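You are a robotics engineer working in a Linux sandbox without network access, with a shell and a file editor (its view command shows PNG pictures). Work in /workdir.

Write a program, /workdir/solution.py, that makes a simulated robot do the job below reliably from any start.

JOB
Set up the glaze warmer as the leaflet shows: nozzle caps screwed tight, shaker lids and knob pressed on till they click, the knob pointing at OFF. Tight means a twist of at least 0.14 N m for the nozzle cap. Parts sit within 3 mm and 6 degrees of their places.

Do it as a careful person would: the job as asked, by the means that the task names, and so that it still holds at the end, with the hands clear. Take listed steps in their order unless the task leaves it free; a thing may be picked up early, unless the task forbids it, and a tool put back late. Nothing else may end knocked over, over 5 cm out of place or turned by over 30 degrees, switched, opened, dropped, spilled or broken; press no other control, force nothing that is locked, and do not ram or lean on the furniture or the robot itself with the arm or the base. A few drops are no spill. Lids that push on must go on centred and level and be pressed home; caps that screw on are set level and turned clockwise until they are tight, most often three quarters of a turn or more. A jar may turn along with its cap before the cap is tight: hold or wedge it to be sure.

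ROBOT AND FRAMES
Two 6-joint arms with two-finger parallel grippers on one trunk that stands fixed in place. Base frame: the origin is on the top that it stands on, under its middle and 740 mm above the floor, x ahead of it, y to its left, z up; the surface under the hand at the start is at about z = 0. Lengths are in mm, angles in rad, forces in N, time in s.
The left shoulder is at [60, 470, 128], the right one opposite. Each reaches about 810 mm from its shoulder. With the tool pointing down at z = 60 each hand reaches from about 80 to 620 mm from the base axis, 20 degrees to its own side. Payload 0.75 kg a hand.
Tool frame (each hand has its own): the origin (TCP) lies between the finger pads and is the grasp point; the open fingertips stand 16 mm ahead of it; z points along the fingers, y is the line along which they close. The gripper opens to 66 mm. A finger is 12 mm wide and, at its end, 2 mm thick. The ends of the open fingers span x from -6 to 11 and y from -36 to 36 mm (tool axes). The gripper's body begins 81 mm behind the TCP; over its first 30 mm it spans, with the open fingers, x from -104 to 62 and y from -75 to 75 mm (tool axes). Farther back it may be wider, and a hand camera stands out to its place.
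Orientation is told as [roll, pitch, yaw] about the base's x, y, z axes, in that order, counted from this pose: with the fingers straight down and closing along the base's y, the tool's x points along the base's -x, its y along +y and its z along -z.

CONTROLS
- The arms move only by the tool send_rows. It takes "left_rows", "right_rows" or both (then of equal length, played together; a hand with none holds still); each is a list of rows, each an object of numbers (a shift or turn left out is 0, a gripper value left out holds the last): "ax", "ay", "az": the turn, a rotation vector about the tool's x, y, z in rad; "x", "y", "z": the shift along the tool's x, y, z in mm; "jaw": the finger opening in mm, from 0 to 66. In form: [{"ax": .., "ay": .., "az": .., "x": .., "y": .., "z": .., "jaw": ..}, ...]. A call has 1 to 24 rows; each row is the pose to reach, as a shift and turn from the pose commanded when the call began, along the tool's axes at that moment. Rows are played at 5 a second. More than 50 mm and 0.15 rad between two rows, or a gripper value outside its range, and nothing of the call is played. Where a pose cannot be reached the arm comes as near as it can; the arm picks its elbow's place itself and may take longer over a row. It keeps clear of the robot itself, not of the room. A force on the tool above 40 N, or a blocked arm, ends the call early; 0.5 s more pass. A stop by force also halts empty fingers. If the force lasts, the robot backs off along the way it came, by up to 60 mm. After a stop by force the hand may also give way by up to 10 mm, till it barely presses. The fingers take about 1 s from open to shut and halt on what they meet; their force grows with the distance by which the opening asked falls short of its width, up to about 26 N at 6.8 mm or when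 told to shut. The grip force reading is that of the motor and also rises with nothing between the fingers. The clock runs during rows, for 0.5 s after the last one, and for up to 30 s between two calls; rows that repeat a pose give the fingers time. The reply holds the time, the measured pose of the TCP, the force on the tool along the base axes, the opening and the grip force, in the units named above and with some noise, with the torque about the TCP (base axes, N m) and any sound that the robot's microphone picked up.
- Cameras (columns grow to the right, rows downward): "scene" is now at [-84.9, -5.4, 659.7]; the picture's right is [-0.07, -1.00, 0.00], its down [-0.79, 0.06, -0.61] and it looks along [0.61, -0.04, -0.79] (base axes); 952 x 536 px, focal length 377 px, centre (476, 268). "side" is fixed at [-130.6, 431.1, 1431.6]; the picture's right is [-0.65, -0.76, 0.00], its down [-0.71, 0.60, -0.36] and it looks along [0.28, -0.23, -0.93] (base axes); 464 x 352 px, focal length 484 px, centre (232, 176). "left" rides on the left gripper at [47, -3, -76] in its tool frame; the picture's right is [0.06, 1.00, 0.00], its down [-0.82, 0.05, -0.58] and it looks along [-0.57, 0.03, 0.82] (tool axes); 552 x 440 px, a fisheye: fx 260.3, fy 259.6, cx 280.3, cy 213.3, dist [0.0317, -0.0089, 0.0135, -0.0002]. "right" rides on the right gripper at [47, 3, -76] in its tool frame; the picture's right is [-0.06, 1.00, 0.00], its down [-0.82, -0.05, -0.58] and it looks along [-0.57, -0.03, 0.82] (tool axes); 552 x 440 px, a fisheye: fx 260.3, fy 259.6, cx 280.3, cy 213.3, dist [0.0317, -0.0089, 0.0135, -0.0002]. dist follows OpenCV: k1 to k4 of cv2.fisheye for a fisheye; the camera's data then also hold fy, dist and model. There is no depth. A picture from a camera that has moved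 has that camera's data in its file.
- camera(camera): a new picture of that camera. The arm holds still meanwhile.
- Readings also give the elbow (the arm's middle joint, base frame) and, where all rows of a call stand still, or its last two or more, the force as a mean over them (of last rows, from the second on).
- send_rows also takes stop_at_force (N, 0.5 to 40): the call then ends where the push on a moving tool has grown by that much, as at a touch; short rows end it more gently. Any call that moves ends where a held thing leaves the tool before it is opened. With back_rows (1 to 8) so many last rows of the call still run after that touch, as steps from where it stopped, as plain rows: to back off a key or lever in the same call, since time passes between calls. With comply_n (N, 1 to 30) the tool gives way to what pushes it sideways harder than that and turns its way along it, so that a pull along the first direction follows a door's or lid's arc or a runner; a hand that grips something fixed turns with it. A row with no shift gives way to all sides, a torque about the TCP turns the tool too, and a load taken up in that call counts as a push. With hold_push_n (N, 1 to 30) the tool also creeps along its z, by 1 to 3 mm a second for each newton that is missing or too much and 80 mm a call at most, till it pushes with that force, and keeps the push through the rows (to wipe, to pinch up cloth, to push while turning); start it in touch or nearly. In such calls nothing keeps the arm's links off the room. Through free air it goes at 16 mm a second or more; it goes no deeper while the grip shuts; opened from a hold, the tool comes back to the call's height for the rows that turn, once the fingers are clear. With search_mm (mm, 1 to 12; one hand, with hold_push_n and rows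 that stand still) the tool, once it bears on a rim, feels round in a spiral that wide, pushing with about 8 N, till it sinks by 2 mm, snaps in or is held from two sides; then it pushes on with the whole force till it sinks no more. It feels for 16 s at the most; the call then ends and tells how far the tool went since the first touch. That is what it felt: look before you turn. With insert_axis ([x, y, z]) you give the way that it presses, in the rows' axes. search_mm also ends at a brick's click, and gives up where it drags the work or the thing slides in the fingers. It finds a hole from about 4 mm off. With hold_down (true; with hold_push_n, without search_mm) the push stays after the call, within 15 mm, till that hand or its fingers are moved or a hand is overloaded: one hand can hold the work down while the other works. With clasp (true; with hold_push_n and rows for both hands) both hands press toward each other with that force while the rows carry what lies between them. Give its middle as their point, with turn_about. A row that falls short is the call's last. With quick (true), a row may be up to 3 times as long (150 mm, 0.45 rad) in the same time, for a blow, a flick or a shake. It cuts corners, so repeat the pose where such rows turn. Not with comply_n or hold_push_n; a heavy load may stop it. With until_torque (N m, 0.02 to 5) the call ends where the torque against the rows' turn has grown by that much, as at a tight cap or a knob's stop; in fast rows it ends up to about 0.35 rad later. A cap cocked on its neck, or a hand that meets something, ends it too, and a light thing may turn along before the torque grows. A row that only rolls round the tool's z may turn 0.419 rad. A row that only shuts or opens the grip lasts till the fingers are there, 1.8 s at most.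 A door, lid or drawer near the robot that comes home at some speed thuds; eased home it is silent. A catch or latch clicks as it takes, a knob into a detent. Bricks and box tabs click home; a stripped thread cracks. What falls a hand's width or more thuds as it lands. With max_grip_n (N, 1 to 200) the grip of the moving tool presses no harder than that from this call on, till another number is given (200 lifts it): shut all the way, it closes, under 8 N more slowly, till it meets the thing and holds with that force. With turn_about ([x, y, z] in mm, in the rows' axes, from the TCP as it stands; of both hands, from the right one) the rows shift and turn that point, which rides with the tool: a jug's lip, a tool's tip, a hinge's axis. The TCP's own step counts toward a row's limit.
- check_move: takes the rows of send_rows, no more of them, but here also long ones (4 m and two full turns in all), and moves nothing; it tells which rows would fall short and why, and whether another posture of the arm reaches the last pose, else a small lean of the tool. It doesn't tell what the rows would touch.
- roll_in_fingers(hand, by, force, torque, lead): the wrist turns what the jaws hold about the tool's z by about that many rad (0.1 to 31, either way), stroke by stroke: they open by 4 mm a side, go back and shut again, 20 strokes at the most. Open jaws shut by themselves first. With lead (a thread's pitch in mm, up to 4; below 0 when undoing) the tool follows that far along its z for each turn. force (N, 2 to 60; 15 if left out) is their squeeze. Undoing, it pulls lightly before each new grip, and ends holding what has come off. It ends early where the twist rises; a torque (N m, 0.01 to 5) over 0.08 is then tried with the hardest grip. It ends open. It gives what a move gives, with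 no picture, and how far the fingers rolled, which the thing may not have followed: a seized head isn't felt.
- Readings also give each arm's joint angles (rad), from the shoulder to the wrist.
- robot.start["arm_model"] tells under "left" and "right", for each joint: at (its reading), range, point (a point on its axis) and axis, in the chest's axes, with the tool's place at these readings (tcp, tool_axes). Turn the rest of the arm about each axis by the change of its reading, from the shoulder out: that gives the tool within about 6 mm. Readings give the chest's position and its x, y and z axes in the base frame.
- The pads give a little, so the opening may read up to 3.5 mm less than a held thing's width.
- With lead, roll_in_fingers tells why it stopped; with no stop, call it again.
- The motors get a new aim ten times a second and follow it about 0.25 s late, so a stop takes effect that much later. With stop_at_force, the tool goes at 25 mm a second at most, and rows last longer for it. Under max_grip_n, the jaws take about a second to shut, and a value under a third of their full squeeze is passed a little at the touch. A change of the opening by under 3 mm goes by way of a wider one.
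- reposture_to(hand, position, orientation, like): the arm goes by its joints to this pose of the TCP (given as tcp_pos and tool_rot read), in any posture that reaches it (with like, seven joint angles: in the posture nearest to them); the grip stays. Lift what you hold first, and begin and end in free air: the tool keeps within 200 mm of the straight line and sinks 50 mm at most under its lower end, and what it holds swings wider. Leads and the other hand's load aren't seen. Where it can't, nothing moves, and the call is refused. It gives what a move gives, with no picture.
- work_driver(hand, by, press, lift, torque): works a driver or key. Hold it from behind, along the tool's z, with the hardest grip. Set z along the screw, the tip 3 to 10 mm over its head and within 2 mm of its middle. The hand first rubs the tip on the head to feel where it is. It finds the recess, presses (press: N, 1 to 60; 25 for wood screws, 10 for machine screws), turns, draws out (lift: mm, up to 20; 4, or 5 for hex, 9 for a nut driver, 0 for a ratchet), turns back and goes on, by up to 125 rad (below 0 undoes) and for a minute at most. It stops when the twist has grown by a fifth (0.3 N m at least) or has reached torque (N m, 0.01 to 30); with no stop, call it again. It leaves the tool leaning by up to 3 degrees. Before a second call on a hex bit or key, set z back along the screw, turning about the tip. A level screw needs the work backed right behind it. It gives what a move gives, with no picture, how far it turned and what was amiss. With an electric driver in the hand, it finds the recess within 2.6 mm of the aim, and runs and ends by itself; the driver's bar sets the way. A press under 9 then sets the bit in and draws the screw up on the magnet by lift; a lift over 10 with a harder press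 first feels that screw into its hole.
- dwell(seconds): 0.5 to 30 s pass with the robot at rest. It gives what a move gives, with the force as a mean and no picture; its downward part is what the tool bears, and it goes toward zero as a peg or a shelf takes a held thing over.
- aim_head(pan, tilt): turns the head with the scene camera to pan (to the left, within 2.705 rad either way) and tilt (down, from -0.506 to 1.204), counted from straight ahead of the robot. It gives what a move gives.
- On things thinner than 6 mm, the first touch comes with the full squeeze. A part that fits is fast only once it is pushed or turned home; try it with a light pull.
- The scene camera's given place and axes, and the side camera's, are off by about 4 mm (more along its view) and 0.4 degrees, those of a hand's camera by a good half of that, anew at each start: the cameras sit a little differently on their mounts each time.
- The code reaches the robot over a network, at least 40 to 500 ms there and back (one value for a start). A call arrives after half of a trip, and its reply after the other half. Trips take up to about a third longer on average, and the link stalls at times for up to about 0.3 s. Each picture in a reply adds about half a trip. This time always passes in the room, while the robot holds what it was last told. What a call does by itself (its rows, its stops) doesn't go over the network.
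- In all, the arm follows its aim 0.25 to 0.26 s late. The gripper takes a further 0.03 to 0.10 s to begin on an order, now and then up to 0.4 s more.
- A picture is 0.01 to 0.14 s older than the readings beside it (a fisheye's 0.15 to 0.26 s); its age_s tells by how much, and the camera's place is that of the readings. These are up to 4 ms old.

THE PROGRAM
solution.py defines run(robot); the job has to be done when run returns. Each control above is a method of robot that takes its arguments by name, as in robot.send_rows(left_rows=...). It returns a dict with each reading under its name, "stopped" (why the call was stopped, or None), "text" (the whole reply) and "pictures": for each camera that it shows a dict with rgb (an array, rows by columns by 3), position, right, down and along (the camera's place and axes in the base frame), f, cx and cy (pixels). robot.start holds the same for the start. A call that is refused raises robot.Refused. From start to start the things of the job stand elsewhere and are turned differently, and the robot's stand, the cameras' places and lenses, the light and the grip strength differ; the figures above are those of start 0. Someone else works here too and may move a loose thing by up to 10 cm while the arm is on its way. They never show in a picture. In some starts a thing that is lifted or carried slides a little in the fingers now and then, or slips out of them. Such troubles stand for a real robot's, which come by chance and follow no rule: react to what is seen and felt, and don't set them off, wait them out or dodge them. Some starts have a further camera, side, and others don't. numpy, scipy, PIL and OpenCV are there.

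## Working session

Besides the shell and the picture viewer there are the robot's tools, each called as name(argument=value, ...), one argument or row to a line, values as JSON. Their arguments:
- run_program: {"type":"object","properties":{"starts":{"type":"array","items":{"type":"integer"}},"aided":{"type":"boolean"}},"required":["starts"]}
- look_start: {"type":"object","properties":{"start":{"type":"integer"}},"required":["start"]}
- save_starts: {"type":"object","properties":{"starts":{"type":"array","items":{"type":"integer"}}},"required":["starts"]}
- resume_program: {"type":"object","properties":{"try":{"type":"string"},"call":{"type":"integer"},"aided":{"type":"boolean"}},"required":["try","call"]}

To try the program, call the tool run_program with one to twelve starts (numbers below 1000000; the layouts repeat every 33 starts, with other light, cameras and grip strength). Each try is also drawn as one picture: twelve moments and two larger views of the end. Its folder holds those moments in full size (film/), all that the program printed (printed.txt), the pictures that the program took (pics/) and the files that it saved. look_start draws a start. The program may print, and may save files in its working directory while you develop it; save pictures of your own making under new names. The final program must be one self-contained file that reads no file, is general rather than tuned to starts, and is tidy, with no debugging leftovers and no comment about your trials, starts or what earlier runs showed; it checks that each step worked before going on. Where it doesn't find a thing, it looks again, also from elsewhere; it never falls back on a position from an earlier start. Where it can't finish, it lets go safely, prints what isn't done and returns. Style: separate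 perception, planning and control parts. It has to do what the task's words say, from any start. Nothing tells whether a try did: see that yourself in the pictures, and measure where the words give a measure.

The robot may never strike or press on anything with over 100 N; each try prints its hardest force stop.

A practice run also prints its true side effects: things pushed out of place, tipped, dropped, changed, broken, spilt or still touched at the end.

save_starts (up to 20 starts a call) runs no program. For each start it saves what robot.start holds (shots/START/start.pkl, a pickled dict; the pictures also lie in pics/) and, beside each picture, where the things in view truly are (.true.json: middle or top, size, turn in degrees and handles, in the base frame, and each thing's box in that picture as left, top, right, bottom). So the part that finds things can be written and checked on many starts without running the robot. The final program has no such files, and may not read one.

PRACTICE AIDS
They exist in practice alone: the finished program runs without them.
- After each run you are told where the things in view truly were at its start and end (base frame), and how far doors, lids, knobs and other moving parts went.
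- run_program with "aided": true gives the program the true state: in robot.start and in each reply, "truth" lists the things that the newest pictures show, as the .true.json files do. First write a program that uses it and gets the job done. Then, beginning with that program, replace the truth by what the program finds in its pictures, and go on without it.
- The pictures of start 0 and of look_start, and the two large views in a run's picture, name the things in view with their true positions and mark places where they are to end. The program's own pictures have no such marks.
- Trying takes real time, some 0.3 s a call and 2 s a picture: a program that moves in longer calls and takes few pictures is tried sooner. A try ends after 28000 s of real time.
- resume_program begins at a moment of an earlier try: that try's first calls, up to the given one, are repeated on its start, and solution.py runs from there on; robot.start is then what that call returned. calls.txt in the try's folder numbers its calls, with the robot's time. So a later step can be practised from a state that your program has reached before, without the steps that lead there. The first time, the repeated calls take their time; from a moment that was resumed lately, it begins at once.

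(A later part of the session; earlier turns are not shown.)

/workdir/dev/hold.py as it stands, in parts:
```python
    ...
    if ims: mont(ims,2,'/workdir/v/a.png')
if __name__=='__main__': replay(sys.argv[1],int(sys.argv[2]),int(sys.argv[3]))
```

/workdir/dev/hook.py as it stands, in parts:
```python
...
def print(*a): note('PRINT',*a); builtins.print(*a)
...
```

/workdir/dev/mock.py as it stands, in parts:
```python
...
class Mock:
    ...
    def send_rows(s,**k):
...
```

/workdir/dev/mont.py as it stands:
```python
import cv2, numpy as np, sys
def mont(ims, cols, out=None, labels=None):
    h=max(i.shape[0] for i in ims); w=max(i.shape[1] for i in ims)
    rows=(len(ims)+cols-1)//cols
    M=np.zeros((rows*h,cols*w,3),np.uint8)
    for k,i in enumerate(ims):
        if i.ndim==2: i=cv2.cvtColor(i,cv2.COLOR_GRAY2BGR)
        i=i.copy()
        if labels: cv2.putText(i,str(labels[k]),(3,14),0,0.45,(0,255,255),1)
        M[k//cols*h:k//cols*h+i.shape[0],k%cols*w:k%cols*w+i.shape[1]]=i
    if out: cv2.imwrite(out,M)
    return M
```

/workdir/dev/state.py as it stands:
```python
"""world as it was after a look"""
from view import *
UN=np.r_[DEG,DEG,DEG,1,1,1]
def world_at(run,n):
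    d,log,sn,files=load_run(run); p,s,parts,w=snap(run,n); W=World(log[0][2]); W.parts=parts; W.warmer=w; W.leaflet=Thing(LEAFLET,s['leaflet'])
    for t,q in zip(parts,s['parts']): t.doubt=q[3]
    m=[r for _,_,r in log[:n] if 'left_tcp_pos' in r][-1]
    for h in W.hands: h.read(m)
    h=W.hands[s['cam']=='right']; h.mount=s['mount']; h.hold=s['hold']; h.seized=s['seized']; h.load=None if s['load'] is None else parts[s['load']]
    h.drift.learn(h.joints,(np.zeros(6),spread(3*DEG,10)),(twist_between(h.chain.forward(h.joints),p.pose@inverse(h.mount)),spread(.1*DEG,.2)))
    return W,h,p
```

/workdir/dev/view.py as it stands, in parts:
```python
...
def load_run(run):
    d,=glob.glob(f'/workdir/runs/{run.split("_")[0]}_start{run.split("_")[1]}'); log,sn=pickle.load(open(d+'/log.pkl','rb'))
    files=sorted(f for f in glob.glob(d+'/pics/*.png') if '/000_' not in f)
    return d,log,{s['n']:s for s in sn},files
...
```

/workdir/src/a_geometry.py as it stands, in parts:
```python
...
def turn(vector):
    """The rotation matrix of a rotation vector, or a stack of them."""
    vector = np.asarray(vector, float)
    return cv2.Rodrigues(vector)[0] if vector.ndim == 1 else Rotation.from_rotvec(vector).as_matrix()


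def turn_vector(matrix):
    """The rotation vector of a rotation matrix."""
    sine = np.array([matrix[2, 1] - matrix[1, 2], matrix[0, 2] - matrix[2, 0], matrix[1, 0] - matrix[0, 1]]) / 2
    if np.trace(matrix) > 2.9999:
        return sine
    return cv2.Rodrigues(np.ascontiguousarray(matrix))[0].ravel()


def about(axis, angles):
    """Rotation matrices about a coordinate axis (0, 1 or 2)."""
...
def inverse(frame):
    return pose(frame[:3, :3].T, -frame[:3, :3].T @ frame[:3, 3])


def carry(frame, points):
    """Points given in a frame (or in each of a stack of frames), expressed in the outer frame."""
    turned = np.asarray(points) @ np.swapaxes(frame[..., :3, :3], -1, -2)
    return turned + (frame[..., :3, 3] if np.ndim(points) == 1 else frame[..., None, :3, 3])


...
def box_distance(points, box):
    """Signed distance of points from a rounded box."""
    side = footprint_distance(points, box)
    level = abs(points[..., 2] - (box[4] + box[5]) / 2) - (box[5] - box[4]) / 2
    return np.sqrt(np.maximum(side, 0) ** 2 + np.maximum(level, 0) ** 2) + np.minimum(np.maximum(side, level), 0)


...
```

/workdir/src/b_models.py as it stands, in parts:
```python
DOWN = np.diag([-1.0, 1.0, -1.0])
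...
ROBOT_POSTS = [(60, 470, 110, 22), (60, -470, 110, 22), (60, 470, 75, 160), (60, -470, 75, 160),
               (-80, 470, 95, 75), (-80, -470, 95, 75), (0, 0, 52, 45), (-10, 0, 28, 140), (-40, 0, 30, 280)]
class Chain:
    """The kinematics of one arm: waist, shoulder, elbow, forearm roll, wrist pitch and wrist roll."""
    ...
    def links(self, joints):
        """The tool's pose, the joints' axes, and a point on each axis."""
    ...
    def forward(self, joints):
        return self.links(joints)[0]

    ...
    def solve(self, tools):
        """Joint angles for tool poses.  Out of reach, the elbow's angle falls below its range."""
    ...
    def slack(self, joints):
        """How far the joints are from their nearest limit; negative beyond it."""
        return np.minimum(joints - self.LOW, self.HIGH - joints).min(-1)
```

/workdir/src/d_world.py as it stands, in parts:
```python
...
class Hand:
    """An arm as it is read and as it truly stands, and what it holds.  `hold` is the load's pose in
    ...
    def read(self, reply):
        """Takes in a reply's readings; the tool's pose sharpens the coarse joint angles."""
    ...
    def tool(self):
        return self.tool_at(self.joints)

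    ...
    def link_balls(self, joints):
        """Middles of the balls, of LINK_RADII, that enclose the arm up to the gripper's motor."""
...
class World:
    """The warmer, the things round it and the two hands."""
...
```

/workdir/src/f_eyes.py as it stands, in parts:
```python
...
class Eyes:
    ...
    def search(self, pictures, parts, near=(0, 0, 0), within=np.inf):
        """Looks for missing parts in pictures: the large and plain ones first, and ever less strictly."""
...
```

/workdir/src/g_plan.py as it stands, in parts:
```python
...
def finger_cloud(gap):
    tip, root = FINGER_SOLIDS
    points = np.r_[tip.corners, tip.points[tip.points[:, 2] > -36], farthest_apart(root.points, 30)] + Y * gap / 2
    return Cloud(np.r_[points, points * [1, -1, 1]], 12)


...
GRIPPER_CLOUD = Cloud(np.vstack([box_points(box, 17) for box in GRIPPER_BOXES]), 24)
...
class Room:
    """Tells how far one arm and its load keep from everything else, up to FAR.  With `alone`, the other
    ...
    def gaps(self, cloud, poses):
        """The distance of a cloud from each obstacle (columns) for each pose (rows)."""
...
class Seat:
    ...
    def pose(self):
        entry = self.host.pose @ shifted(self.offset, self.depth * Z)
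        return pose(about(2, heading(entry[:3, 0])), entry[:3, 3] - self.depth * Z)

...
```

```bash
cd /workdir && grep -E "PECK.*(shaker|bottle) [1-5] " runs/008_start*/notes.txt | grep -v lid | cut -c1-90; awk '$1>=155 && $1<=174' runs/008_start19/notes.txt | grep -vE " look | mv |steer" | cut -c1-150 | head -5; awk '$1>=63 && $1<=100' runs/008_start19/notes.txt | grep -vE " look | mv |steer|route" | cut -c1-150
```

```text
runs/008_start6/notes.txt:337 623  PECK pandan bottle 1 7.2 8.0
runs/008_start6/notes.txt:345 634  PECK pandan bottle 2 7.6 7.9
runs/008_start6/notes.txt:353 644  PECK pandan bottle 3 7.0 7.8
runs/008_start6/notes.txt:361 654  PECK pandan bottle 4 7.4 7.9
runs/008_start6/notes.txt:369 665  PECK pandan bottle 5 -21.6 -19.7
runs/008_start6/notes.txt:524 882  PECK blue shaker 1 -1.9 -1.5
runs/008_start6/notes.txt:532 893  PECK blue shaker 2 -1.4 -1.1
runs/008_start6/notes.txt:540 904  PECK blue shaker 3 -0.8 -0.2
runs/008_start6/notes.txt:548 914  PECK blue shaker 4 -3.5 -3.2
157 289    pic 51 yellow shaker true [-54.0  41.0  74.0] tilt 0 yaw -83.0 est-true [ 0.5 -2.6  0.5] tilt 0.5
157 289  confirm 0.90 0.91 [-0.3  0.4  0.1 -0.5  0.1  0.5] [-0.7  2.1 -0.0 -2.3 -0.6  1.5]
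157 289 SEATED yellow shaker
157 289 PLAN blue shaker right final cost 3.1 lean 15 15 [ 181.5 -428.5   30.2]
157 289  route right gap 25.0 top 180
63 133  gap 9.9 5.0
65 136 PRINT the fingers missed the well plate
65 136 PLAN well plate left final cost 4.2 lean 0 0 [363.4 253.6  31.5]
67 137    MISSED well plate refound [350.4 262.2  34.0]
67 137    pic 23 well plate true [ 27.0 294.0  31.0] tilt 0 yaw -90.0 est-true [ 0.5 -4.7  3.0] tilt 3.1
67 137 PRINT the well plate isn't where it was
67 137 PLAN well plate left final cost 4.2 lean 3 0 [350.4 262.2  34.0]
69 140    pic 24 well plate true [ 27.0 294.0  31.0] tilt 0 yaw -90.0 est-true [-0.1 -4.3  2.9] tilt 3.0
71 142    pic 25 well plate true [ 27.0 294.0  31.0] tilt 0 yaw -90.0 est-true [ 0.9 -6.3  2.9] tilt 3.0
73 145  gap 4.9 5.0
75 149    load 0.89 [-0.1 -0.3 -0.0 -0.7  0.2 -0.4] 0.90 [-0.1 -0.1 -0.0 -0.7  0.2 -0.5]
75 149    pic 26 well plate true [ 43.0   0.0 156.0] tilt 3 yaw -90.0 est-true [ 0.3 -1.2  0.1] tilt 2.7
77 152    load 0.87 [-0.1 -0.3  0.1 -0.7  0.2 -0.3] 0.87 [-0.1 -0.3  0.1 -0.7  0.2 -0.3]
77 152    pic 27 well plate true [ 42.0   0.0 140.0] tilt 12 yaw -90.0 est-true [ 0.7 -1.3  0.2] tilt 12.6
78 154   aimed [-0.3  0.1  0.2  0.6 -0.1 -0.7]
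80 157    load 0.87 [-0.2 -0.1 -0.1 -0.8  0.3 -0.2] 0.87 [-0.3 -0.1 -0.1 -0.8  0.3 -0.3]
80 157    pic 28 well plate true [ 40.0   2.0 121.0] tilt 0 yaw -91.0 est-true [ 0.4 -1.4 -0.2] tilt 0.2
80 157  PECK well plate 0 -10.6 -9.8
82 159    load 0.85 [-0.3 -0.2 -0.1 -0.9  0.3 -0.2] 0.85 [-0.3 -0.2 -0.1 -0.8  0.3 -0.2]
82 159    pic 29 well plate true [ 39.0   0.0 119.0] tilt 7 yaw -93.0 est-true [ 0.8 -2.1  0.9] tilt 7.6
85 165   aimed [ 0.5  0.5 -0.0 -1.3  1.5 -5.5]
87 167    load 0.50 [ 1.1 -1.0  0.8  0.3 -0.3 -1.6] 0.88 [  2.7 -15.2  -0.6  -3.8  -0.4  -4.3]
87 167    pic 30 well plate true [ 40.0  -1.0 106.0] tilt 16 yaw -90.0 est-true [ 1.0 -2.1  0.7] tilt 16.2
87 167 PRINT the well plate has slid in the fingers
87 167 PLAN well plate left [350.0 480.0  12.0] cost 0.7 lean 2 15 [362.6 -30.2 106.7]
89 174    load 0.88 [ 0.0  0.2 -0.0 -0.0  0.1 -0.0] 0.89 [-0.0 -0.1 -0.0  0.0  0.1 -0.1]
89 174    pic 31 well plate true [ 26.0 512.0  37.0] tilt 1 yaw -122.0 est-true [-0.9 -4.5  3.9] tilt 2.7
94 181    pic 32 well plate true [ 27.0 512.0  18.0] tilt 3 yaw -121.0 est-true [-1.2 -0.7  5.0] tilt 0.1
94 181 PLAN well plate left final cost 5.8 lean 12 12 [349.7 484.2  23.0]
96 188 PRINT stopped in row 6 (left hand): the force on the tool passed its limit at 49 N (the readings are from after the 
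96 188 PLAN well plate left final cost 5.8 lean 12 12 [349.7 484.2  23.0]
98 192 PRINT stopped in row 8 (left hand): the force on the tool passed its limit at 40 N (the readings are from after the 
98 192 PLAN red shaker right [110.0  80.0   0.0] cost 9.7 lean 45 45 [ 151.4 -289.9   20.0]
```

```bash
cd /workdir && awk '$1>=82 && $1<=98' runs/008_start19/notes.txt | grep -E " mv |steer|route" | cut -c1-190; awk '$1>=508 && $1<=548' runs/008_start6/notes.txt | grep -E "pic|aimed|PECK" | cut -c1-120; python3 dev/view.py 008_19 67,94,008_6:524 - 1 d
```

```text
82 159   steer [ 0.0  0.1  0.4  1.2 -0.5  0.7]
83 162   mv l 5 dq [ -1.1   5.7 -12.4   0.2   8.4   4.8] miss [-0.9  1.9 -0.9  8.0  1.1  2.1] lead [-1.8 -8.1  3.8 -2.8 -6.2  4.8] F7
83 162   steer [ 0.2 -0.5 -0.2  0.9  0.7  0.7]
84 163   mv l 5 dq [ 0.9 -1.9  0.9 -8.0 -1.1 -2.1] miss [ 0.9 -1.5  4.3  1.4 -3.1 -0.9] lead [-3.0 -5.8 -1.0  0.2 -2.6  6.4] F4
84 163   steer [ 0.1 -0.1  0.1  0.9  0.2  0.4]
85 165   mv l 5 dq [-0.9  1.5 -4.3 -1.4  3.1  0.9] miss [ 0.5 -4.0 -8.9 -2.3  0.7  1.7] lead [-3.2 -2.8 10.4  3.0 -5.0  4.4] F15
86 167   mv l 10 dq [-30.0  99.7 -91.3  65.5 106.8 -10.4] miss [ 5.5 -6.8 -7.3  7.6 -0.0  5.3] lead [ -2.6   2.2  -8.2 -12.0   5.7  -0.2] F22
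87 167  route left gap 17.7 top 172
88 174   mv l 20 dq [-1044.2  -491.6  1068.1  -191.0  -354.7 -1508.5] miss [ 0.2 -0.9  1.7 -1.4  0.6  4.1] lead [-3.2  1.1  2.6 -3.1 -4.5  1.0] F6
89 174   steer [ -2.5   1.1   0.7   0.9  -0.9 -14.9]
90 176   mv l 5 dq [-24.4  47.9  -3.3  40.7 -25.8 -36.8] miss [ 1.5 -1.2  1.1 -3.4 -2.1  6.5] lead [-4.6  1.7  1.5  0.2 -2.4 -4.9] F5
91 177   mv l 2 dq [ -0.3   7.7   4.4  -0.3 -12.5   0.8] miss [-1.3  1.5 -2.9  1.0  2.6 -1.8] lead [-3.0 -0.2  4.8 -0.4 -5.5  0.7] F8
93 181   mv l 6 dq [  29.1  -59.0 -121.8    7.7  190.2   11.0] miss [-0.0 -5.4 -4.1  1.9  0.7 -4.3] lead [  1.8 -35.9 -13.4   3.0   5.8   3.2] F9
94 181  route left gap 1.4 top 337
96 188  route left gap 16.9 top 329
98 192  route left gap 17.5 top 369
509 862    pic 155 blue shaker true [-63.0 -22.0 109.0] tilt 3 yaw 48.0 est-true [ 0.1  0.1 -0.4] tilt 2.9
511 865    pic 156 blue shaker true [-65.0 -21.0  91.0] tilt 2 yaw 48.0 est-true [0.2 0.6 0.1] tilt 1.4
514 870   aimed [ 0.6 -0.4 -0.5  8.4 -0.2  5.0]
516 872    pic 157 blue shaker true [-62.0 -21.0  86.0] tilt 1 yaw 48.0 est-true [ 0.1 -0.1 -0.7] tilt 0.3
516 872  PECK blue shaker 0 0.2 0.4
519 875    pic 158 blue shaker true [-54.0 -20.0  92.0] tilt 1 yaw 49.0 est-true [0.1 0.4 0.1] tilt 1.5
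522 881   aimed [ 0.0  0.1  0.0  0.2 -1.1 -3.1]
524 882    pic 159 blue shaker true [-52.0 -21.0  84.0] tilt 0 yaw 48.0 est-true [-0.6  0.8 -0.7] tilt 0.6
524 882  PECK blue shaker 1 -1.9 -1.5
527 886    pic 160 blue shaker true [-53.0 -21.0  90.0] tilt 0 yaw 47.0 est-true [-0.7  0.1 -0.1] tilt 0.2
530 892   aimed [-0.0 -0.0 -0.0  1.1  0.3 -1.6]
532 893    pic 161 blue shaker true [-53.0 -20.0  84.0] tilt 0 yaw 47.0 est-true [-0.3  0.4 -0.3] tilt 0.4
532 893  PECK blue shaker 2 -1.4 -1.1
535 897    pic 162 blue shaker true [-53.0 -22.0  88.0] tilt 1 yaw 47.0 est-true [-0.3  0.4 -0.4] tilt 0.2
538 902   aimed [-0.2  0.1 -0.5  1.6 -1.8 -2.3]
540 904    pic 163 blue shaker true [-51.0 -20.0  85.0] tilt 1 yaw 47.0 est-true [-0.8  0.7 -0.5] tilt 0.9
540 904  PECK blue shaker 3 -0.8 -0.2
543 908    pic 164 blue shaker true [-53.0 -20.0  90.0] tilt 0 yaw 48.0 est-true [-1.0  0.2  1.4] tilt 0.6
546 913   aimed [ 0.1 -0.1 -0.1 -1.0  0.7 -0.7]
548 914    pic 165 blue shaker true [-52.0 -22.0  81.0] tilt 1 yaw 48.0 est-true [-0.3 -0.7  0.6] tilt 0.4
548 914  PECK blue shaker 4 -3.5 -3.2
```

View /workdir/v/a.png

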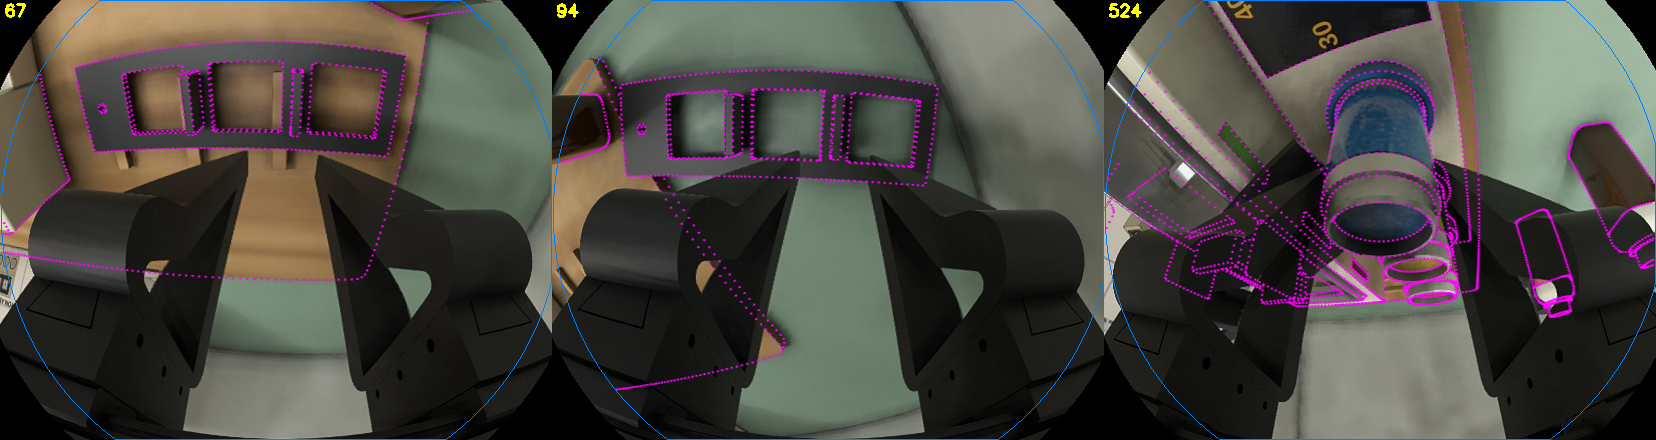

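```bash
cd /workdir && python3 dev/view.py 008_19 57,008_6:26,008_28:49 60,0,500,260 1.25 r; cat > /tmp/a.py <<'E'
import sys; sys.path.insert(0,'/workdir/dev')
from state import *
W,h,p=world_at('008_19',94); d,log,sn,files=load_run('008_19'); print(W.warmer.pose[:3,3])
for n in (93,95,96,97,98):
    name,k,r=log[n]; h.read(r); room=Room(W,h); print(n,name,len(k.get('left_rows',[])),r['left_tcp_pos'],r['left_tool_rot'],r['left_force'],r['left_torque'],h.joints,r['stopped'] and r['stopped'][100:], room.gaps(GRIPPER_CLOUD,h.tool[None]).min().round(1), [l for l in r['text'].split('\n') if 'hardest' in l])
E
python3 /tmp/a.py
```

```text
[321.65 -26.95  -0.  ]
93 send_rows 6 [392.4, 517.4, 83.0] [-0.087, 0.216, -0.534] [-0.4, 1.4, -9.0] [0.09, -0.31, -0.08] [-0.11  0.18  1.86 -0.06  1.33 -0.61] None 20.1 []
95 send_rows 20 [217.8, 501.1, 316.6] [-0.183, -0.153, 1.063] [7.0, 0.8, 9.6] [0.03, 0.34, 0.03] [-0.2  -0.75  1.9   0.    1.75  0.85] None 12.0 []
96 send_rows 20 [245.1, 495.4, 328.5] [-0.267, -0.046, 1.351] [3.6, -0.4, 3.2] [0.07, -0.17, 0.09] [-0.21 -0.67  1.83  0.07  1.72  1.15] after the stop); the commanded pose is now the measured one 7.6 ['stops so far: 1, the hardest at 49 N']
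97 reposture_to 0 [245.0, 495.5, 328.4] [-0.267, -0.045, 1.349] [2.2, -0.9, 0.9] [0.08, 0.0, 0.08] [-0.21 -0.67  1.83  0.07  1.72  1.15] None 7.5 ['stops so far: 1, the hardest at 49 N']
98 send_rows 19 [279.4, 487.6, 325.9] [-0.209, 0.167, 1.845] [1.7, -1.7, -0.1] [0.46, -0.44, 0.51] [-0.22 -0.55  1.77  0.15  1.7   1.68] after the stop); the commanded pose is now the measured one 4.6 ['stops so far: 2, the hardest at 49 N']
```

View /workdir/v/a.png

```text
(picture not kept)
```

```bash
cd /workdir
cp solution.py /tmp/solution_008.py; mkdir -p exp; cat src/a_geometry.py src/b_colours.py src/b_models.py > solution.py; cat >> solution.py <<'E'

import pickle,time
def run(robot):
    rng=np.random.default_rng(int(robot.start['left_tcp_pos'][0]*10)); out=[]; t0=time.time()
    for i in range(260):
        h=('left','right')[i%2]; s=robot.start; ch=Chain(np.add(s["chest position"], s["arm_model"][h]["point"][1]))
        if i<2:
            q=np.array([0.0,-0.45,1.55,0,1.75,0]); q0=np.delete(s[h+'_joint angles'],2); T0=ch.forward(q0)
            way=np.vstack([np.linspace(a,b,n)[1:] for a,b,n in ((q0,np.r_[q0[0],-.1,1.2,0,1.85,q0[5]],8),(np.r_[q0[0],-.1,1.2,0,1.85,q0[5]],np.r_[0,-.1,1.2,0,1.85,0],13),(np.r_[0,-.1,1.2,0,1.85,0],q,6))])
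            rows=[dict(zip(('x','y','z','ax','ay','az'),np.r_[m[:3,3],turn_vector(m[:3,:3])].tolist())) for m in inverse(T0)@ch.forward(way)]
            robot.send_rows(**{h+'_rows':rows}); continue
        q0=np.array([0.0,-0.45,1.55,0,1.75,0]); T0=ch.forward(q0)
        while True:
            R=turn(np.r_[rng.normal(size=2)*.35,0])@about(2,rng.uniform(-np.pi,np.pi))@DOWN; z=rng.choice([30,60,120,200,280,360])
            if rng.random()<.7: end=np.array([0,0,z]); d=about(2,-ch.sense*rng.uniform(-.1,1.4))[:,0]
            else: end=np.array([rng.uniform(-60,60),-ch.sense*rng.uniform(150,470),z]); d=about(2,ch.sense*rng.uniform(0,1.2))[:,0]
            T=pose(R,end+np.linspace(260,20,17)[:,None]*d); Q=ch.solve(T)
            ok=(ch.slack(Q)>.05)&(np.r_[0,abs(np.diff(Q,axis=0)).max(1)]<.5); n=np.argmin(np.r_[ok,False])
            if n>=9: break
        Q=np.vstack([np.linspace(q0,Q[0],8)[1:-1],Q[:n]])
        M=inverse(T0)@ch.forward(Q)
        rows=[dict(zip(('x','y','z','ax','ay','az'),np.r_[m[:3,3],turn_vector(m[:3,:3])].tolist())) for m in M]
        try: r=robot.check_move(**{h+'_rows':rows}); out.append((h,Q,r['text']))
        except robot.Refused as e: out.append((h,Q,'REFUSED '+str(e)))
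        if time.time()-t0>240: break
    pickle.dump(out,open('body.pkl','wb')); print(len(out),out[0][2][:300])
E
python3 -c "import solution"
```

```text
(no output)
```

run_program(
  starts=[0,4,6,8],
  aided=true,
)

```text
start 0: the program ran to its end; ended at 122 s after 260 calls; force stops 0; side effects: none; picture: runs/009_start0/film.png
truly, at the start (base frame, mm): water insert middle [461.0, 375.0, 55.0], turned -77.0 degrees; well plate middle [320.0, 315.0, 31.0], turned -90.0 degrees; chocolate glaze bottle middle [411.0, 160.0, 71.0], turned 77.0 degrees; strawberry glaze bottle middle [141.0, 230.0, 59.0], turned 71.0 degrees; pandan glaze bottle middle [134.0, 84.0, 59.0], turned -109.0 degrees; red sugar shaker middle [121.0, -190.0, 20.0], turned 90.0 degrees; yellow sugar shaker middle [107.0, -263.0, 20.0], turned 89.0 degrees; blue sugar shaker middle [148.0, -353.0, 30.0], turned -110.0 degrees; dial thermometer middle [464.0, -387.0, 15.0], turned 0.0 degrees; nozzle cap middle [375.0, -175.0, 33.0], turned -90.0 degrees; nozzle cap middle [375.0, -253.0, 33.0], turned -90.0 degrees; nozzle cap middle [384.0, -442.0, 12.0], turned 133.0 degrees; shaker lid middle [297.0, -175.0, 20.0], turned -90.0 degrees; shaker lid middle [310.0, -245.0, 20.0], turned 115.0 degrees; shaker lid middle [258.0, -375.0, 20.0], turned 140.0 degrees; heat knob middle [436.0, -228.0, 23.0], turned 78.0 degrees
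truly, at the end (base frame, mm): water insert middle [461.0, 375.0, 55.0], turned -77.0 degrees; well plate middle [320.0, 315.0, 31.0], turned -90.0 degrees; chocolate glaze bottle middle [411.0, 160.0, 71.0], turned 77.0 degrees; strawberry glaze bottle middle [141.0, 230.0, 59.0], turned 71.0 degrees; pandan glaze bottle middle [134.0, 84.0, 59.0], turned -109.0 degrees; red sugar shaker middle [121.0, -190.0, 20.0], turned 90.0 degrees; yellow sugar shaker middle [107.0, -263.0, 20.0], turned 89.0 degrees; blue sugar shaker middle [148.0, -353.0, 30.0], turned -110.0 degrees; dial thermometer middle [464.0, -387.0, 15.0], turned 0.0 degrees; nozzle cap middle [375.0, -175.0, 33.0], turned -90.0 degrees; nozzle cap middle [375.0, -253.0, 33.0], turned -90.0 degrees; nozzle cap middle [384.0, -442.0, 12.0], turned 133.0 degrees; shaker lid middle [297.0, -175.0, 20.0], turned -90.0 degrees; shaker lid middle [310.0, -245.0, 20.0], turned 115.0 degrees; shaker lid middle [258.0, -375.0, 20.0], turned 140.0 degrees; heat knob middle [436.0, -228.0, 23.0], turned 78.0 degrees
258 every row is in reach

start 4: the program ran to its end; ended at 80 s after 260 calls; force stops 0; side effects: none; picture: runs/009_start4/film.png
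truly, at the start (base frame, mm): water insert middle [488.0, 407.0, 54.0], turned 167.0 degrees; well plate middle [320.0, 365.0, 31.0], turned -90.0 degrees; chocolate glaze bottle middle [143.0, 198.0, 59.0], turned 163.0 degrees; strawberry glaze bottle middle [196.0, 537.0, 59.0], turned 8.0 degrees; pandan glaze bottle middle [185.0, 363.0, 71.0], turned 25.0 degrees; red sugar shaker middle [125.0, -132.0, 30.0], turned 168.0 degrees; yellow sugar shaker middle [182.0, -198.0, 42.0], turned -62.0 degrees; blue sugar shaker middle [185.0, -281.0, 42.0], turned -120.0 degrees; dial thermometer middle [434.0, -327.0, 22.0], turned 94.0 degrees; nozzle cap middle [351.0, -100.0, 33.0], turned -56.0 degrees; nozzle cap middle [387.0, -230.0, 33.0], turned -91.0 degrees; nozzle cap middle [319.0, -373.0, 21.0], turned -161.0 degrees; shaker lid middle [275.0, -129.0, 20.0], turned 10.0 degrees; shaker lid middle [297.0, -203.0, 20.0], turned -90.0 degrees; shaker lid middle [297.0, -281.0, 20.0], turned -90.0 degrees; heat knob middle [443.0, -150.0, 23.0], turned -90.0 degrees
truly, at the end (base frame, mm): water insert middle [488.0, 407.0, 54.0], turned 167.0 degrees; well plate middle [320.0, 365.0, 31.0], turned -90.0 degrees; chocolate glaze bottle middle [143.0, 198.0, 59.0], turned 163.0 degrees; strawberry glaze bottle middle [196.0, 537.0, 59.0], turned 8.0 degrees; pandan glaze bottle middle [185.0, 363.0, 71.0], turned 25.0 degrees; red sugar shaker middle [125.0, -132.0, 30.0], turned 168.0 degrees; yellow sugar shaker middle [182.0, -198.0, 42.0], turned -62.0 degrees; blue sugar shaker middle [185.0, -281.0, 42.0], turned -120.0 degrees; dial thermometer middle [434.0, -327.0, 22.0], turned 94.0 degrees; nozzle cap middle [351.0, -100.0, 33.0], turned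 -56.0 degrees; nozzle cap middle [387.0, -230.0, 33.0], turned -91.0 degrees; nozzle cap middle [319.0, -373.0, 21.0], turned -161.0 degrees; shaker lid middle [275.0, -129.0, 20.0], turned 10.0 degrees; shaker lid middle [297.0, -203.0, 20.0], turned -90.0 degrees; shaker lid middle [297.0, -281.0, 20.0], turned -90.0 degrees; heat knob middle [443.0, -150.0, 23.0], turned -90.0 degrees
258 every row is in reach

start 6: the program ran to its end; ended at 52 s after 260 calls; force stops 0; side effects: none; picture: runs/009_start6/film.png
truly, at the start (base frame, mm): water insert middle [499.0, 451.0, 55.0], turned -96.0 degrees; well plate middle [370.0, 365.0, 31.0], turned -90.0 degrees; chocolate glaze bottle middle [289.0, 392.0, 71.0], turned -56.0 degrees; strawberry glaze bottle middle [135.0, 336.0, 21.0], turned 91.0 degrees; pandan glaze bottle middle [178.0, 161.0, 59.0], turned -139.0 degrees; red sugar shaker middle [242.0, -131.0, 42.0], turned 20.0 degrees; yellow sugar shaker middle [291.0, -210.0, 42.0], turned 86.0 degrees; blue sugar shaker middle [193.0, -265.0, 30.0], turned 54.0 degrees; dial thermometer middle [551.0, -235.0, 16.0], turned -154.0 degrees; nozzle cap middle [425.0, -125.0, 33.0], turned -90.0 degrees; nozzle cap middle [452.0, -204.0, 33.0], turned 167.0 degrees; nozzle cap middle [441.0, -274.0, 33.0], turned -157.0 degrees; shaker lid middle [351.0, -135.0, 20.0], turned 127.0 degrees; shaker lid middle [347.0, -203.0, 20.0], turned -90.0 degrees; shaker lid middle [319.0, -349.0, 17.0], turned -121.0 degrees; heat knob middle [522.0, -167.0, 23.0], turned -173.0 degrees
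truly, at the end (base frame, mm): water insert middle [499.0, 451.0, 55.0], turned -96.0 degrees; well plate middle [370.0, 365.0, 31.0], turned -90.0 degrees; chocolate glaze bottle middle [289.0, 392.0, 71.0], turned -56.0 degrees; strawberry glaze bottle middle [135.0, 336.0, 21.0], turned 91.0 degrees; pandan glaze bottle middle [178.0, 161.0, 59.0], turned -139.0 degrees; red sugar shaker middle [242.0, -131.0, 42.0], turned 20.0 degrees; yellow sugar shaker middle [291.0, -210.0, 42.0], turned 86.0 degrees; blue sugar shaker middle [193.0, -265.0, 30.0], turned 54.0 degrees; dial thermometer middle [551.0, -235.0, 16.0], turned -154.0 degrees; nozzle cap middle [425.0, -125.0, 33.0], turned -90.0 degrees; nozzle cap middle [452.0, -204.0, 33.0], turned 167.0 degrees; nozzle cap middle [441.0, -274.0, 33.0], turned -157.0 degrees; shaker lid middle [351.0, -135.0, 20.0], turned 127.0 degrees; shaker lid middle [347.0, -203.0, 20.0], turned -90.0 degrees; shaker lid middle [319.0, -349.0, 17.0], turned -121.0 degrees; heat knob middle [522.0, -167.0, 23.0], turned -173.0 degrees
258 every row is in reach

start 8: the program ran to its end; ended at 69 s after 260 calls; force stops 0; side effects: none; picture: runs/009_start8/film.png
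truly, at the start (base frame, mm): water insert middle [432.0, 357.0, 55.0], turned 93.0 degrees; well plate middle [320.0, 315.0, 31.0], turned -90.0 degrees; chocolate glaze bottle middle [409.0, 205.0, 71.0], turned 74.0 degrees; strawberry glaze bottle middle [142.0, 218.0, 59.0], turned 52.0 degrees; pandan glaze bottle middle [136.0, 324.0, 59.0], turned -160.0 degrees; red sugar shaker middle [149.0, -205.0, 30.0], turned 130.0 degrees; yellow sugar shaker middle [232.0, -262.0, 42.0], turned 174.0 degrees; blue sugar shaker middle [236.0, -335.0, 42.0], turned 164.0 degrees; dial thermometer middle [491.0, -288.0, 10.0], turned 154.0 degrees; nozzle cap middle [366.0, -172.0, 33.0], turned -180.0 degrees; nozzle cap middle [375.0, -253.0, 33.0], turned -90.0 degrees; nozzle cap middle [392.0, -318.0, 33.0], turned 164.0 degrees; shaker lid middle [297.0, -175.0, 20.0], turned -90.0 degrees; shaker lid middle [297.0, -253.0, 20.0], turned -90.0 degrees; shaker lid middle [323.0, -347.0, 20.0], turned 39.0 degrees; heat knob middle [454.0, -105.0, 23.0], turned 96.0 degrees
truly, at the end (base frame, mm): water insert middle [432.0, 357.0, 55.0], turned 93.0 degrees; well plate middle [320.0, 315.0, 31.0], turned -90.0 degrees; chocolate glaze bottle middle [409.0, 205.0, 71.0], turned 74.0 degrees; strawberry glaze bottle middle [142.0, 218.0, 59.0], turned 52.0 degrees; pandan glaze bottle middle [136.0, 324.0, 59.0], turned -160.0 degrees; red sugar shaker middle [149.0, -205.0, 30.0], turned 130.0 degrees; yellow sugar shaker middle [232.0, -262.0, 42.0], turned 174.0 degrees; blue sugar shaker middle [236.0, -335.0, 42.0], turned 164.0 degrees; dial thermometer middle [491.0, -288.0, 10.0], turned 154.0 degrees; nozzle cap middle [366.0, -172.0, 33.0],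 turned -180.0 degrees; nozzle cap middle [375.0, -253.0, 33.0], turned -90.0 degrees; nozzle cap middle [392.0, -318.0, 33.0], turned 164.0 degrees; shaker lid middle [297.0, -175.0, 20.0], turned -90.0 degrees; shaker lid middle [297.0, -253.0, 20.0], turned -90.0 degrees; shaker lid middle [323.0, -347.0, 20.0], turned 39.0 degrees; heat knob middle [454.0, -105.0, 23.0], turned 96.0 degrees
258 left hand would fall short: row 15, 16 (row 15: the arm would meet the robot's body; short by 6.0 mm and 0.0 rad; no clear posture reaches the last pose from here; it does with the tool turned by [0.436, 0.244, -0.175] rad about the base axes)
```

```bash
cd /workdir && cat > exp/body.py <<'E'
import sys; sys.path.insert(0,'/workdir/dev')
from lib import *
import re,collections
W=World(pickle.load(open('shots/0/start.pkl','rb'))); H={h.name:h for h in W.hands}
D=sum((pickle.load(open(f,'rb')) for f in glob.glob('runs/009*/body.pkl')),[])
print(collections.Counter(re.sub(r'[-\d., ]+',' ',re.sub(r';.*','',t))[-50:] for _,_,t in D))
ok=[];bad=[]
for h,Q,t in D:
    m=re.search(r'short: row (\d+)',t)
    k=int(m.group(1))-1 if m else len(Q)
    if 'REFUSED' in t: continue
    ok+=[(h,q) for q in Q[max(k-3,0):k]]
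    if m and 'body' in t and k>6: bad.append((h,Q[k]))
P=np.r_[GRIPPER_CLOUD.points.reshape(-1,3),finger_cloud(66).points.reshape(-1,3)]
def feat(h,q):
    T=H[h].chain.forward(q); p=carry(T,P); b=H[h].link_balls(q)[8:]
    g=[min(box_distance(p,(x-r,x+r,y-r,y+r,0,top,r)).min(),(box_distance(b,(x-r,x+r,y-r,y+r,0,top,r))-Hand.LINK_RADII[8:]).min()) for x,y,r,top in ROBOT_POSTS]
    return T[0,3],abs(T[1,3]),T[2,3],min(g[6:]),min(g[:6]),np.hypot(p[:,0],p[:,1]).min()
A,B=np.array([feat(*x) for x in ok]),np.array([feat(*x) for x in bad]); print(len(A),len(B))
if __name__=='__main__':
  for z in (30,60,120,200,280,360):
    a,b=A[abs(A[:,2]-z)<1],B[abs(B[:,2]-z)<1]; b1=b[b[:,3]<b[:,4]]; b2=b[b[:,3]>=b[:,4]]
    print(z,'bad mast gap',np.percentile(b1[:,3],[0,25,50,75,90,100]) if len(b1) else '',len(b1),'ok min',a[:,3].min().round(),'| foot',np.percentile(b2[:,4],[0,50,100]) if len(b2) else '',len(b2),'ok min',a[:,4].min().round())
E
OMP_NUM_THREADS=1 python3 exp/body.py
```

```text
Counter({"rt: row (row : the arm would meet the robot's body": 455, 'every row is in reach': 410, ' row (row : joint at its end ( is at the shoulder)': 166, ' would fall short: row (row : the arm is stretched': 1})
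3096 453
30 bad mast gap [-34.54 -14.91 -10.7   -6.95  -3.5    4.15] 113 ok min -29.0 | foot [-40.62   6.84  17.74] 14 ok min -31.0
60 bad mast gap [-42.41 -16.33  -9.36  -4.48  -0.06   8.38] 113 ok min -27.0 | foot [-35.4   -5.27  18.81] 16 ok min -28.0
120 bad mast gap [-43.1  -23.55 -19.28 -12.77  -9.84  -0.28] 101 ok min -32.0 | foot [-35.95 -29.41  -5.16] 13 ok min -27.0
200 bad mast gap [-27.47 -23.95 -19.07 -14.24  -3.27  14.31] 60 ok min -24.0 | foot [21.92 21.92 21.92] 1 ok min 13.0
280 bad mast gap [-14.98   6.31  14.92  24.5   33.13  43.28] 14 ok min -12.0 | foot  0 ok min 89.0
360 bad mast gap [50.22 65.   72.37 74.8  80.43 83.3 ] 8 ok min 46.0 | foot  0 ok min 178.0
```

```bash
cd /workdir && cat > /tmp/a.py <<'E'
import sys; sys.path.insert(0,'/workdir/exp')
from body import *
def gap(h,q,post):
    T=H[h].chain.forward(q); p=carry(T,P); b=H[h].link_balls(q)[8:]; x,y,r,lo,top=post; box=(x-r,x+r,y-r,y+r,lo,top,r)
    return min(box_distance(p,box).min(),(box_distance(b,box)-Hand.LINK_RADII[8:]).min())
un=[x for x,f in zip(bad,B) if min(f[3],f[4])>3]
for x in un:
    f=feat(*x); print(np.array(f),H[x[0]].chain.links(x[1])[2][-1], gap(*x,(-40,0,75,330,720)).round())
print(np.percentile([gap(*x,(-40,0,75,330,720)) for x in ok],[0,1,5]))
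E
OMP_NUM_THREADS=1 python3 /tmp/a.py | tail -42 | awk 'NR%2==0'
```

```text
[122.94  22.81 280.     5.3  203.76   2.3 ] [-50.41  12.96 378.74] -87.0
[137.83 291.71  30.   222.75  11.53 252.98] [140.41 357.68 218.51] 248.0
[ 44.57  22.87 360.    73.34 217.89   3.42] [-45.34  95.19 523.04] -70.0
[ 20.28  77.39 200.     5.31 225.93  13.59] [ -11.45 -103.35  395.49] -26.0
[ 27.41  41.82 360.    83.3  212.13   1.03] [-49.28  84.09 539.52] -68.0
[ 57.39  75.71  30.     4.15 191.4   22.4 ] [137.78  20.94 185.22] 100.0
[ 26.77  59.23  60.     6.79 166.26  29.32] [ 162.47 -154.39  171.48] 152.0
[ 12.46  15.64 360.    50.22 220.22   3.27] [-40.28 105.29 530.52] -71.0
[-14.95 346.59  60.   197.49  18.29 222.56] [ -57.06 -286.64  245.82] 175.0
[ 80.65 346.76  60.   220.88   4.84 249.68] [  68.41 -303.81  254.68] 205.0
[ 17.9  303.4   30.   189.16  10.62 226.04] [ 73.53 308.06 221.78] 204.0
[ 23.49  43.99 360.    79.2  205.89   2.82] [-25.28  66.99 552.32] -74.0
[ 49.39   7.21 280.    32.28 204.37   2.47] [ -8.17 -20.51 470.8 ] -78.0
[ 48.92   9.95  60.     5.33 196.98  28.13] [158.88 -81.85 210.45] 135.0
[183.85  20.46  30.2    3.76 198.57  22.19] [ 86.14  22.54 204.4 ] 75.0
[ 71.52  59.6  280.2   43.28 207.22   1.  ] [  6.37 -27.78 466.31] -65.0
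[137.95 360.14  30.2  154.5    8.09 184.5 ] [  61.29 -226.03  156.83] 195.0
[ 12.98  15.12 280.2   15.13 203.36   0.41] [-54.78  25.37 467.82] -96.0
[  8.76  49.13 360.2   64.73 222.61   8.46] [-60.63 121.38 533.  ] -52.0
[ 25.37  59.94 280.2   33.5  213.42   1.03] [-97.68 -73.32 436.97] -65.0
[-110.06  -77.47  -67.6 ]
```

```bash
cd /workdir && grep -H "left the tool" runs/00[5-8]*/notes.txt | cut -c1-110; cat > /tmp/a.py <<'E'
import sys; sys.path.insert(0,'/workdir/dev')
from view import *
for run in ('008_19','008_6'):
    d,log,sn,files=load_run(run)
    for n,(name,k,r) in enumerate(log):
        if r.get('stopped') and 'left the' in r['stopped']:
            h='left' if 'left_rows' in k else 'right'
            for m in (n-1,n,n+1): 
                x=log[m][2]; print(run,m,log[m][0],x.get(h+'_tcp_pos'),x.get(h+'_finger_gap'),x.get(h+'_gripper_force'),x.get('heard'))
E
python3 /tmp/a.py; awk '$1>=24 && $1<=42' runs/008_start19/notes.txt | grep -vE " look | mv |steer|route|found" | cut -c1-150
```

```text
runs/008_start19/notes.txt:31 81 PRINT stopped in row 12 (left hand): the held thing left the tool; the comman
runs/008_start6/notes.txt:225 420 PRINT stopped in row 3 (left hand): the held thing left the tool; the comman
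008_19 30 send_rows [488.9, 329.3, 94.2] 3.4 31.1 None
008_19 31 send_rows [449.2, 116.8, 234.1] 0.1 24.0 thud
008_19 32 reposture_to [449.1, 116.8, 234.3] 0.1 23.9 None
008_6 224 send_rows [114.5, 295.7, 51.4] 39.4 32.0 None
008_6 225 send_rows [98.4, 298.1, 79.5] 0.0 25.7 None
008_6 226 reposture_to [100.7, 301.3, 72.8] 0.0 25.8 None
24 39 PLAN water insert left final cost 0.8 lean 12 12 [519.6 338.9  55.1]
26 72    pic 10 water insert true [194.0 365.0  55.0] tilt 0 yaw -66.0 est-true [ 0.7  0.6 -0.1] tilt 0.6
28 75    pic 11 water insert true [194.0 365.0  55.0] tilt 0 yaw -66.0 est-true [-0.4  1.0 -0.0] tilt 0.5
30 78  gap 3.4 4.0
31 81 TEXT send_rows heard: thud
31 81 PRINT stopped in row 12 (left hand): the held thing left the tool; the commanded pose is now the measured one
38 94 PLAN water insert left final cost 0.8 lean 11 12 [462.5 248.0  60.5]
40 99    pic 14 water insert true [139.0 274.0  61.0] tilt 5 yaw -64.0 est-true [ 0.2  1.9 -0.8] tilt 4.2
42 101    pic 15 water insert true [139.0 274.0  61.0] tilt 5 yaw -64.0 est-true [-0.6 -0.6 -0.3] tilt 4.2
```

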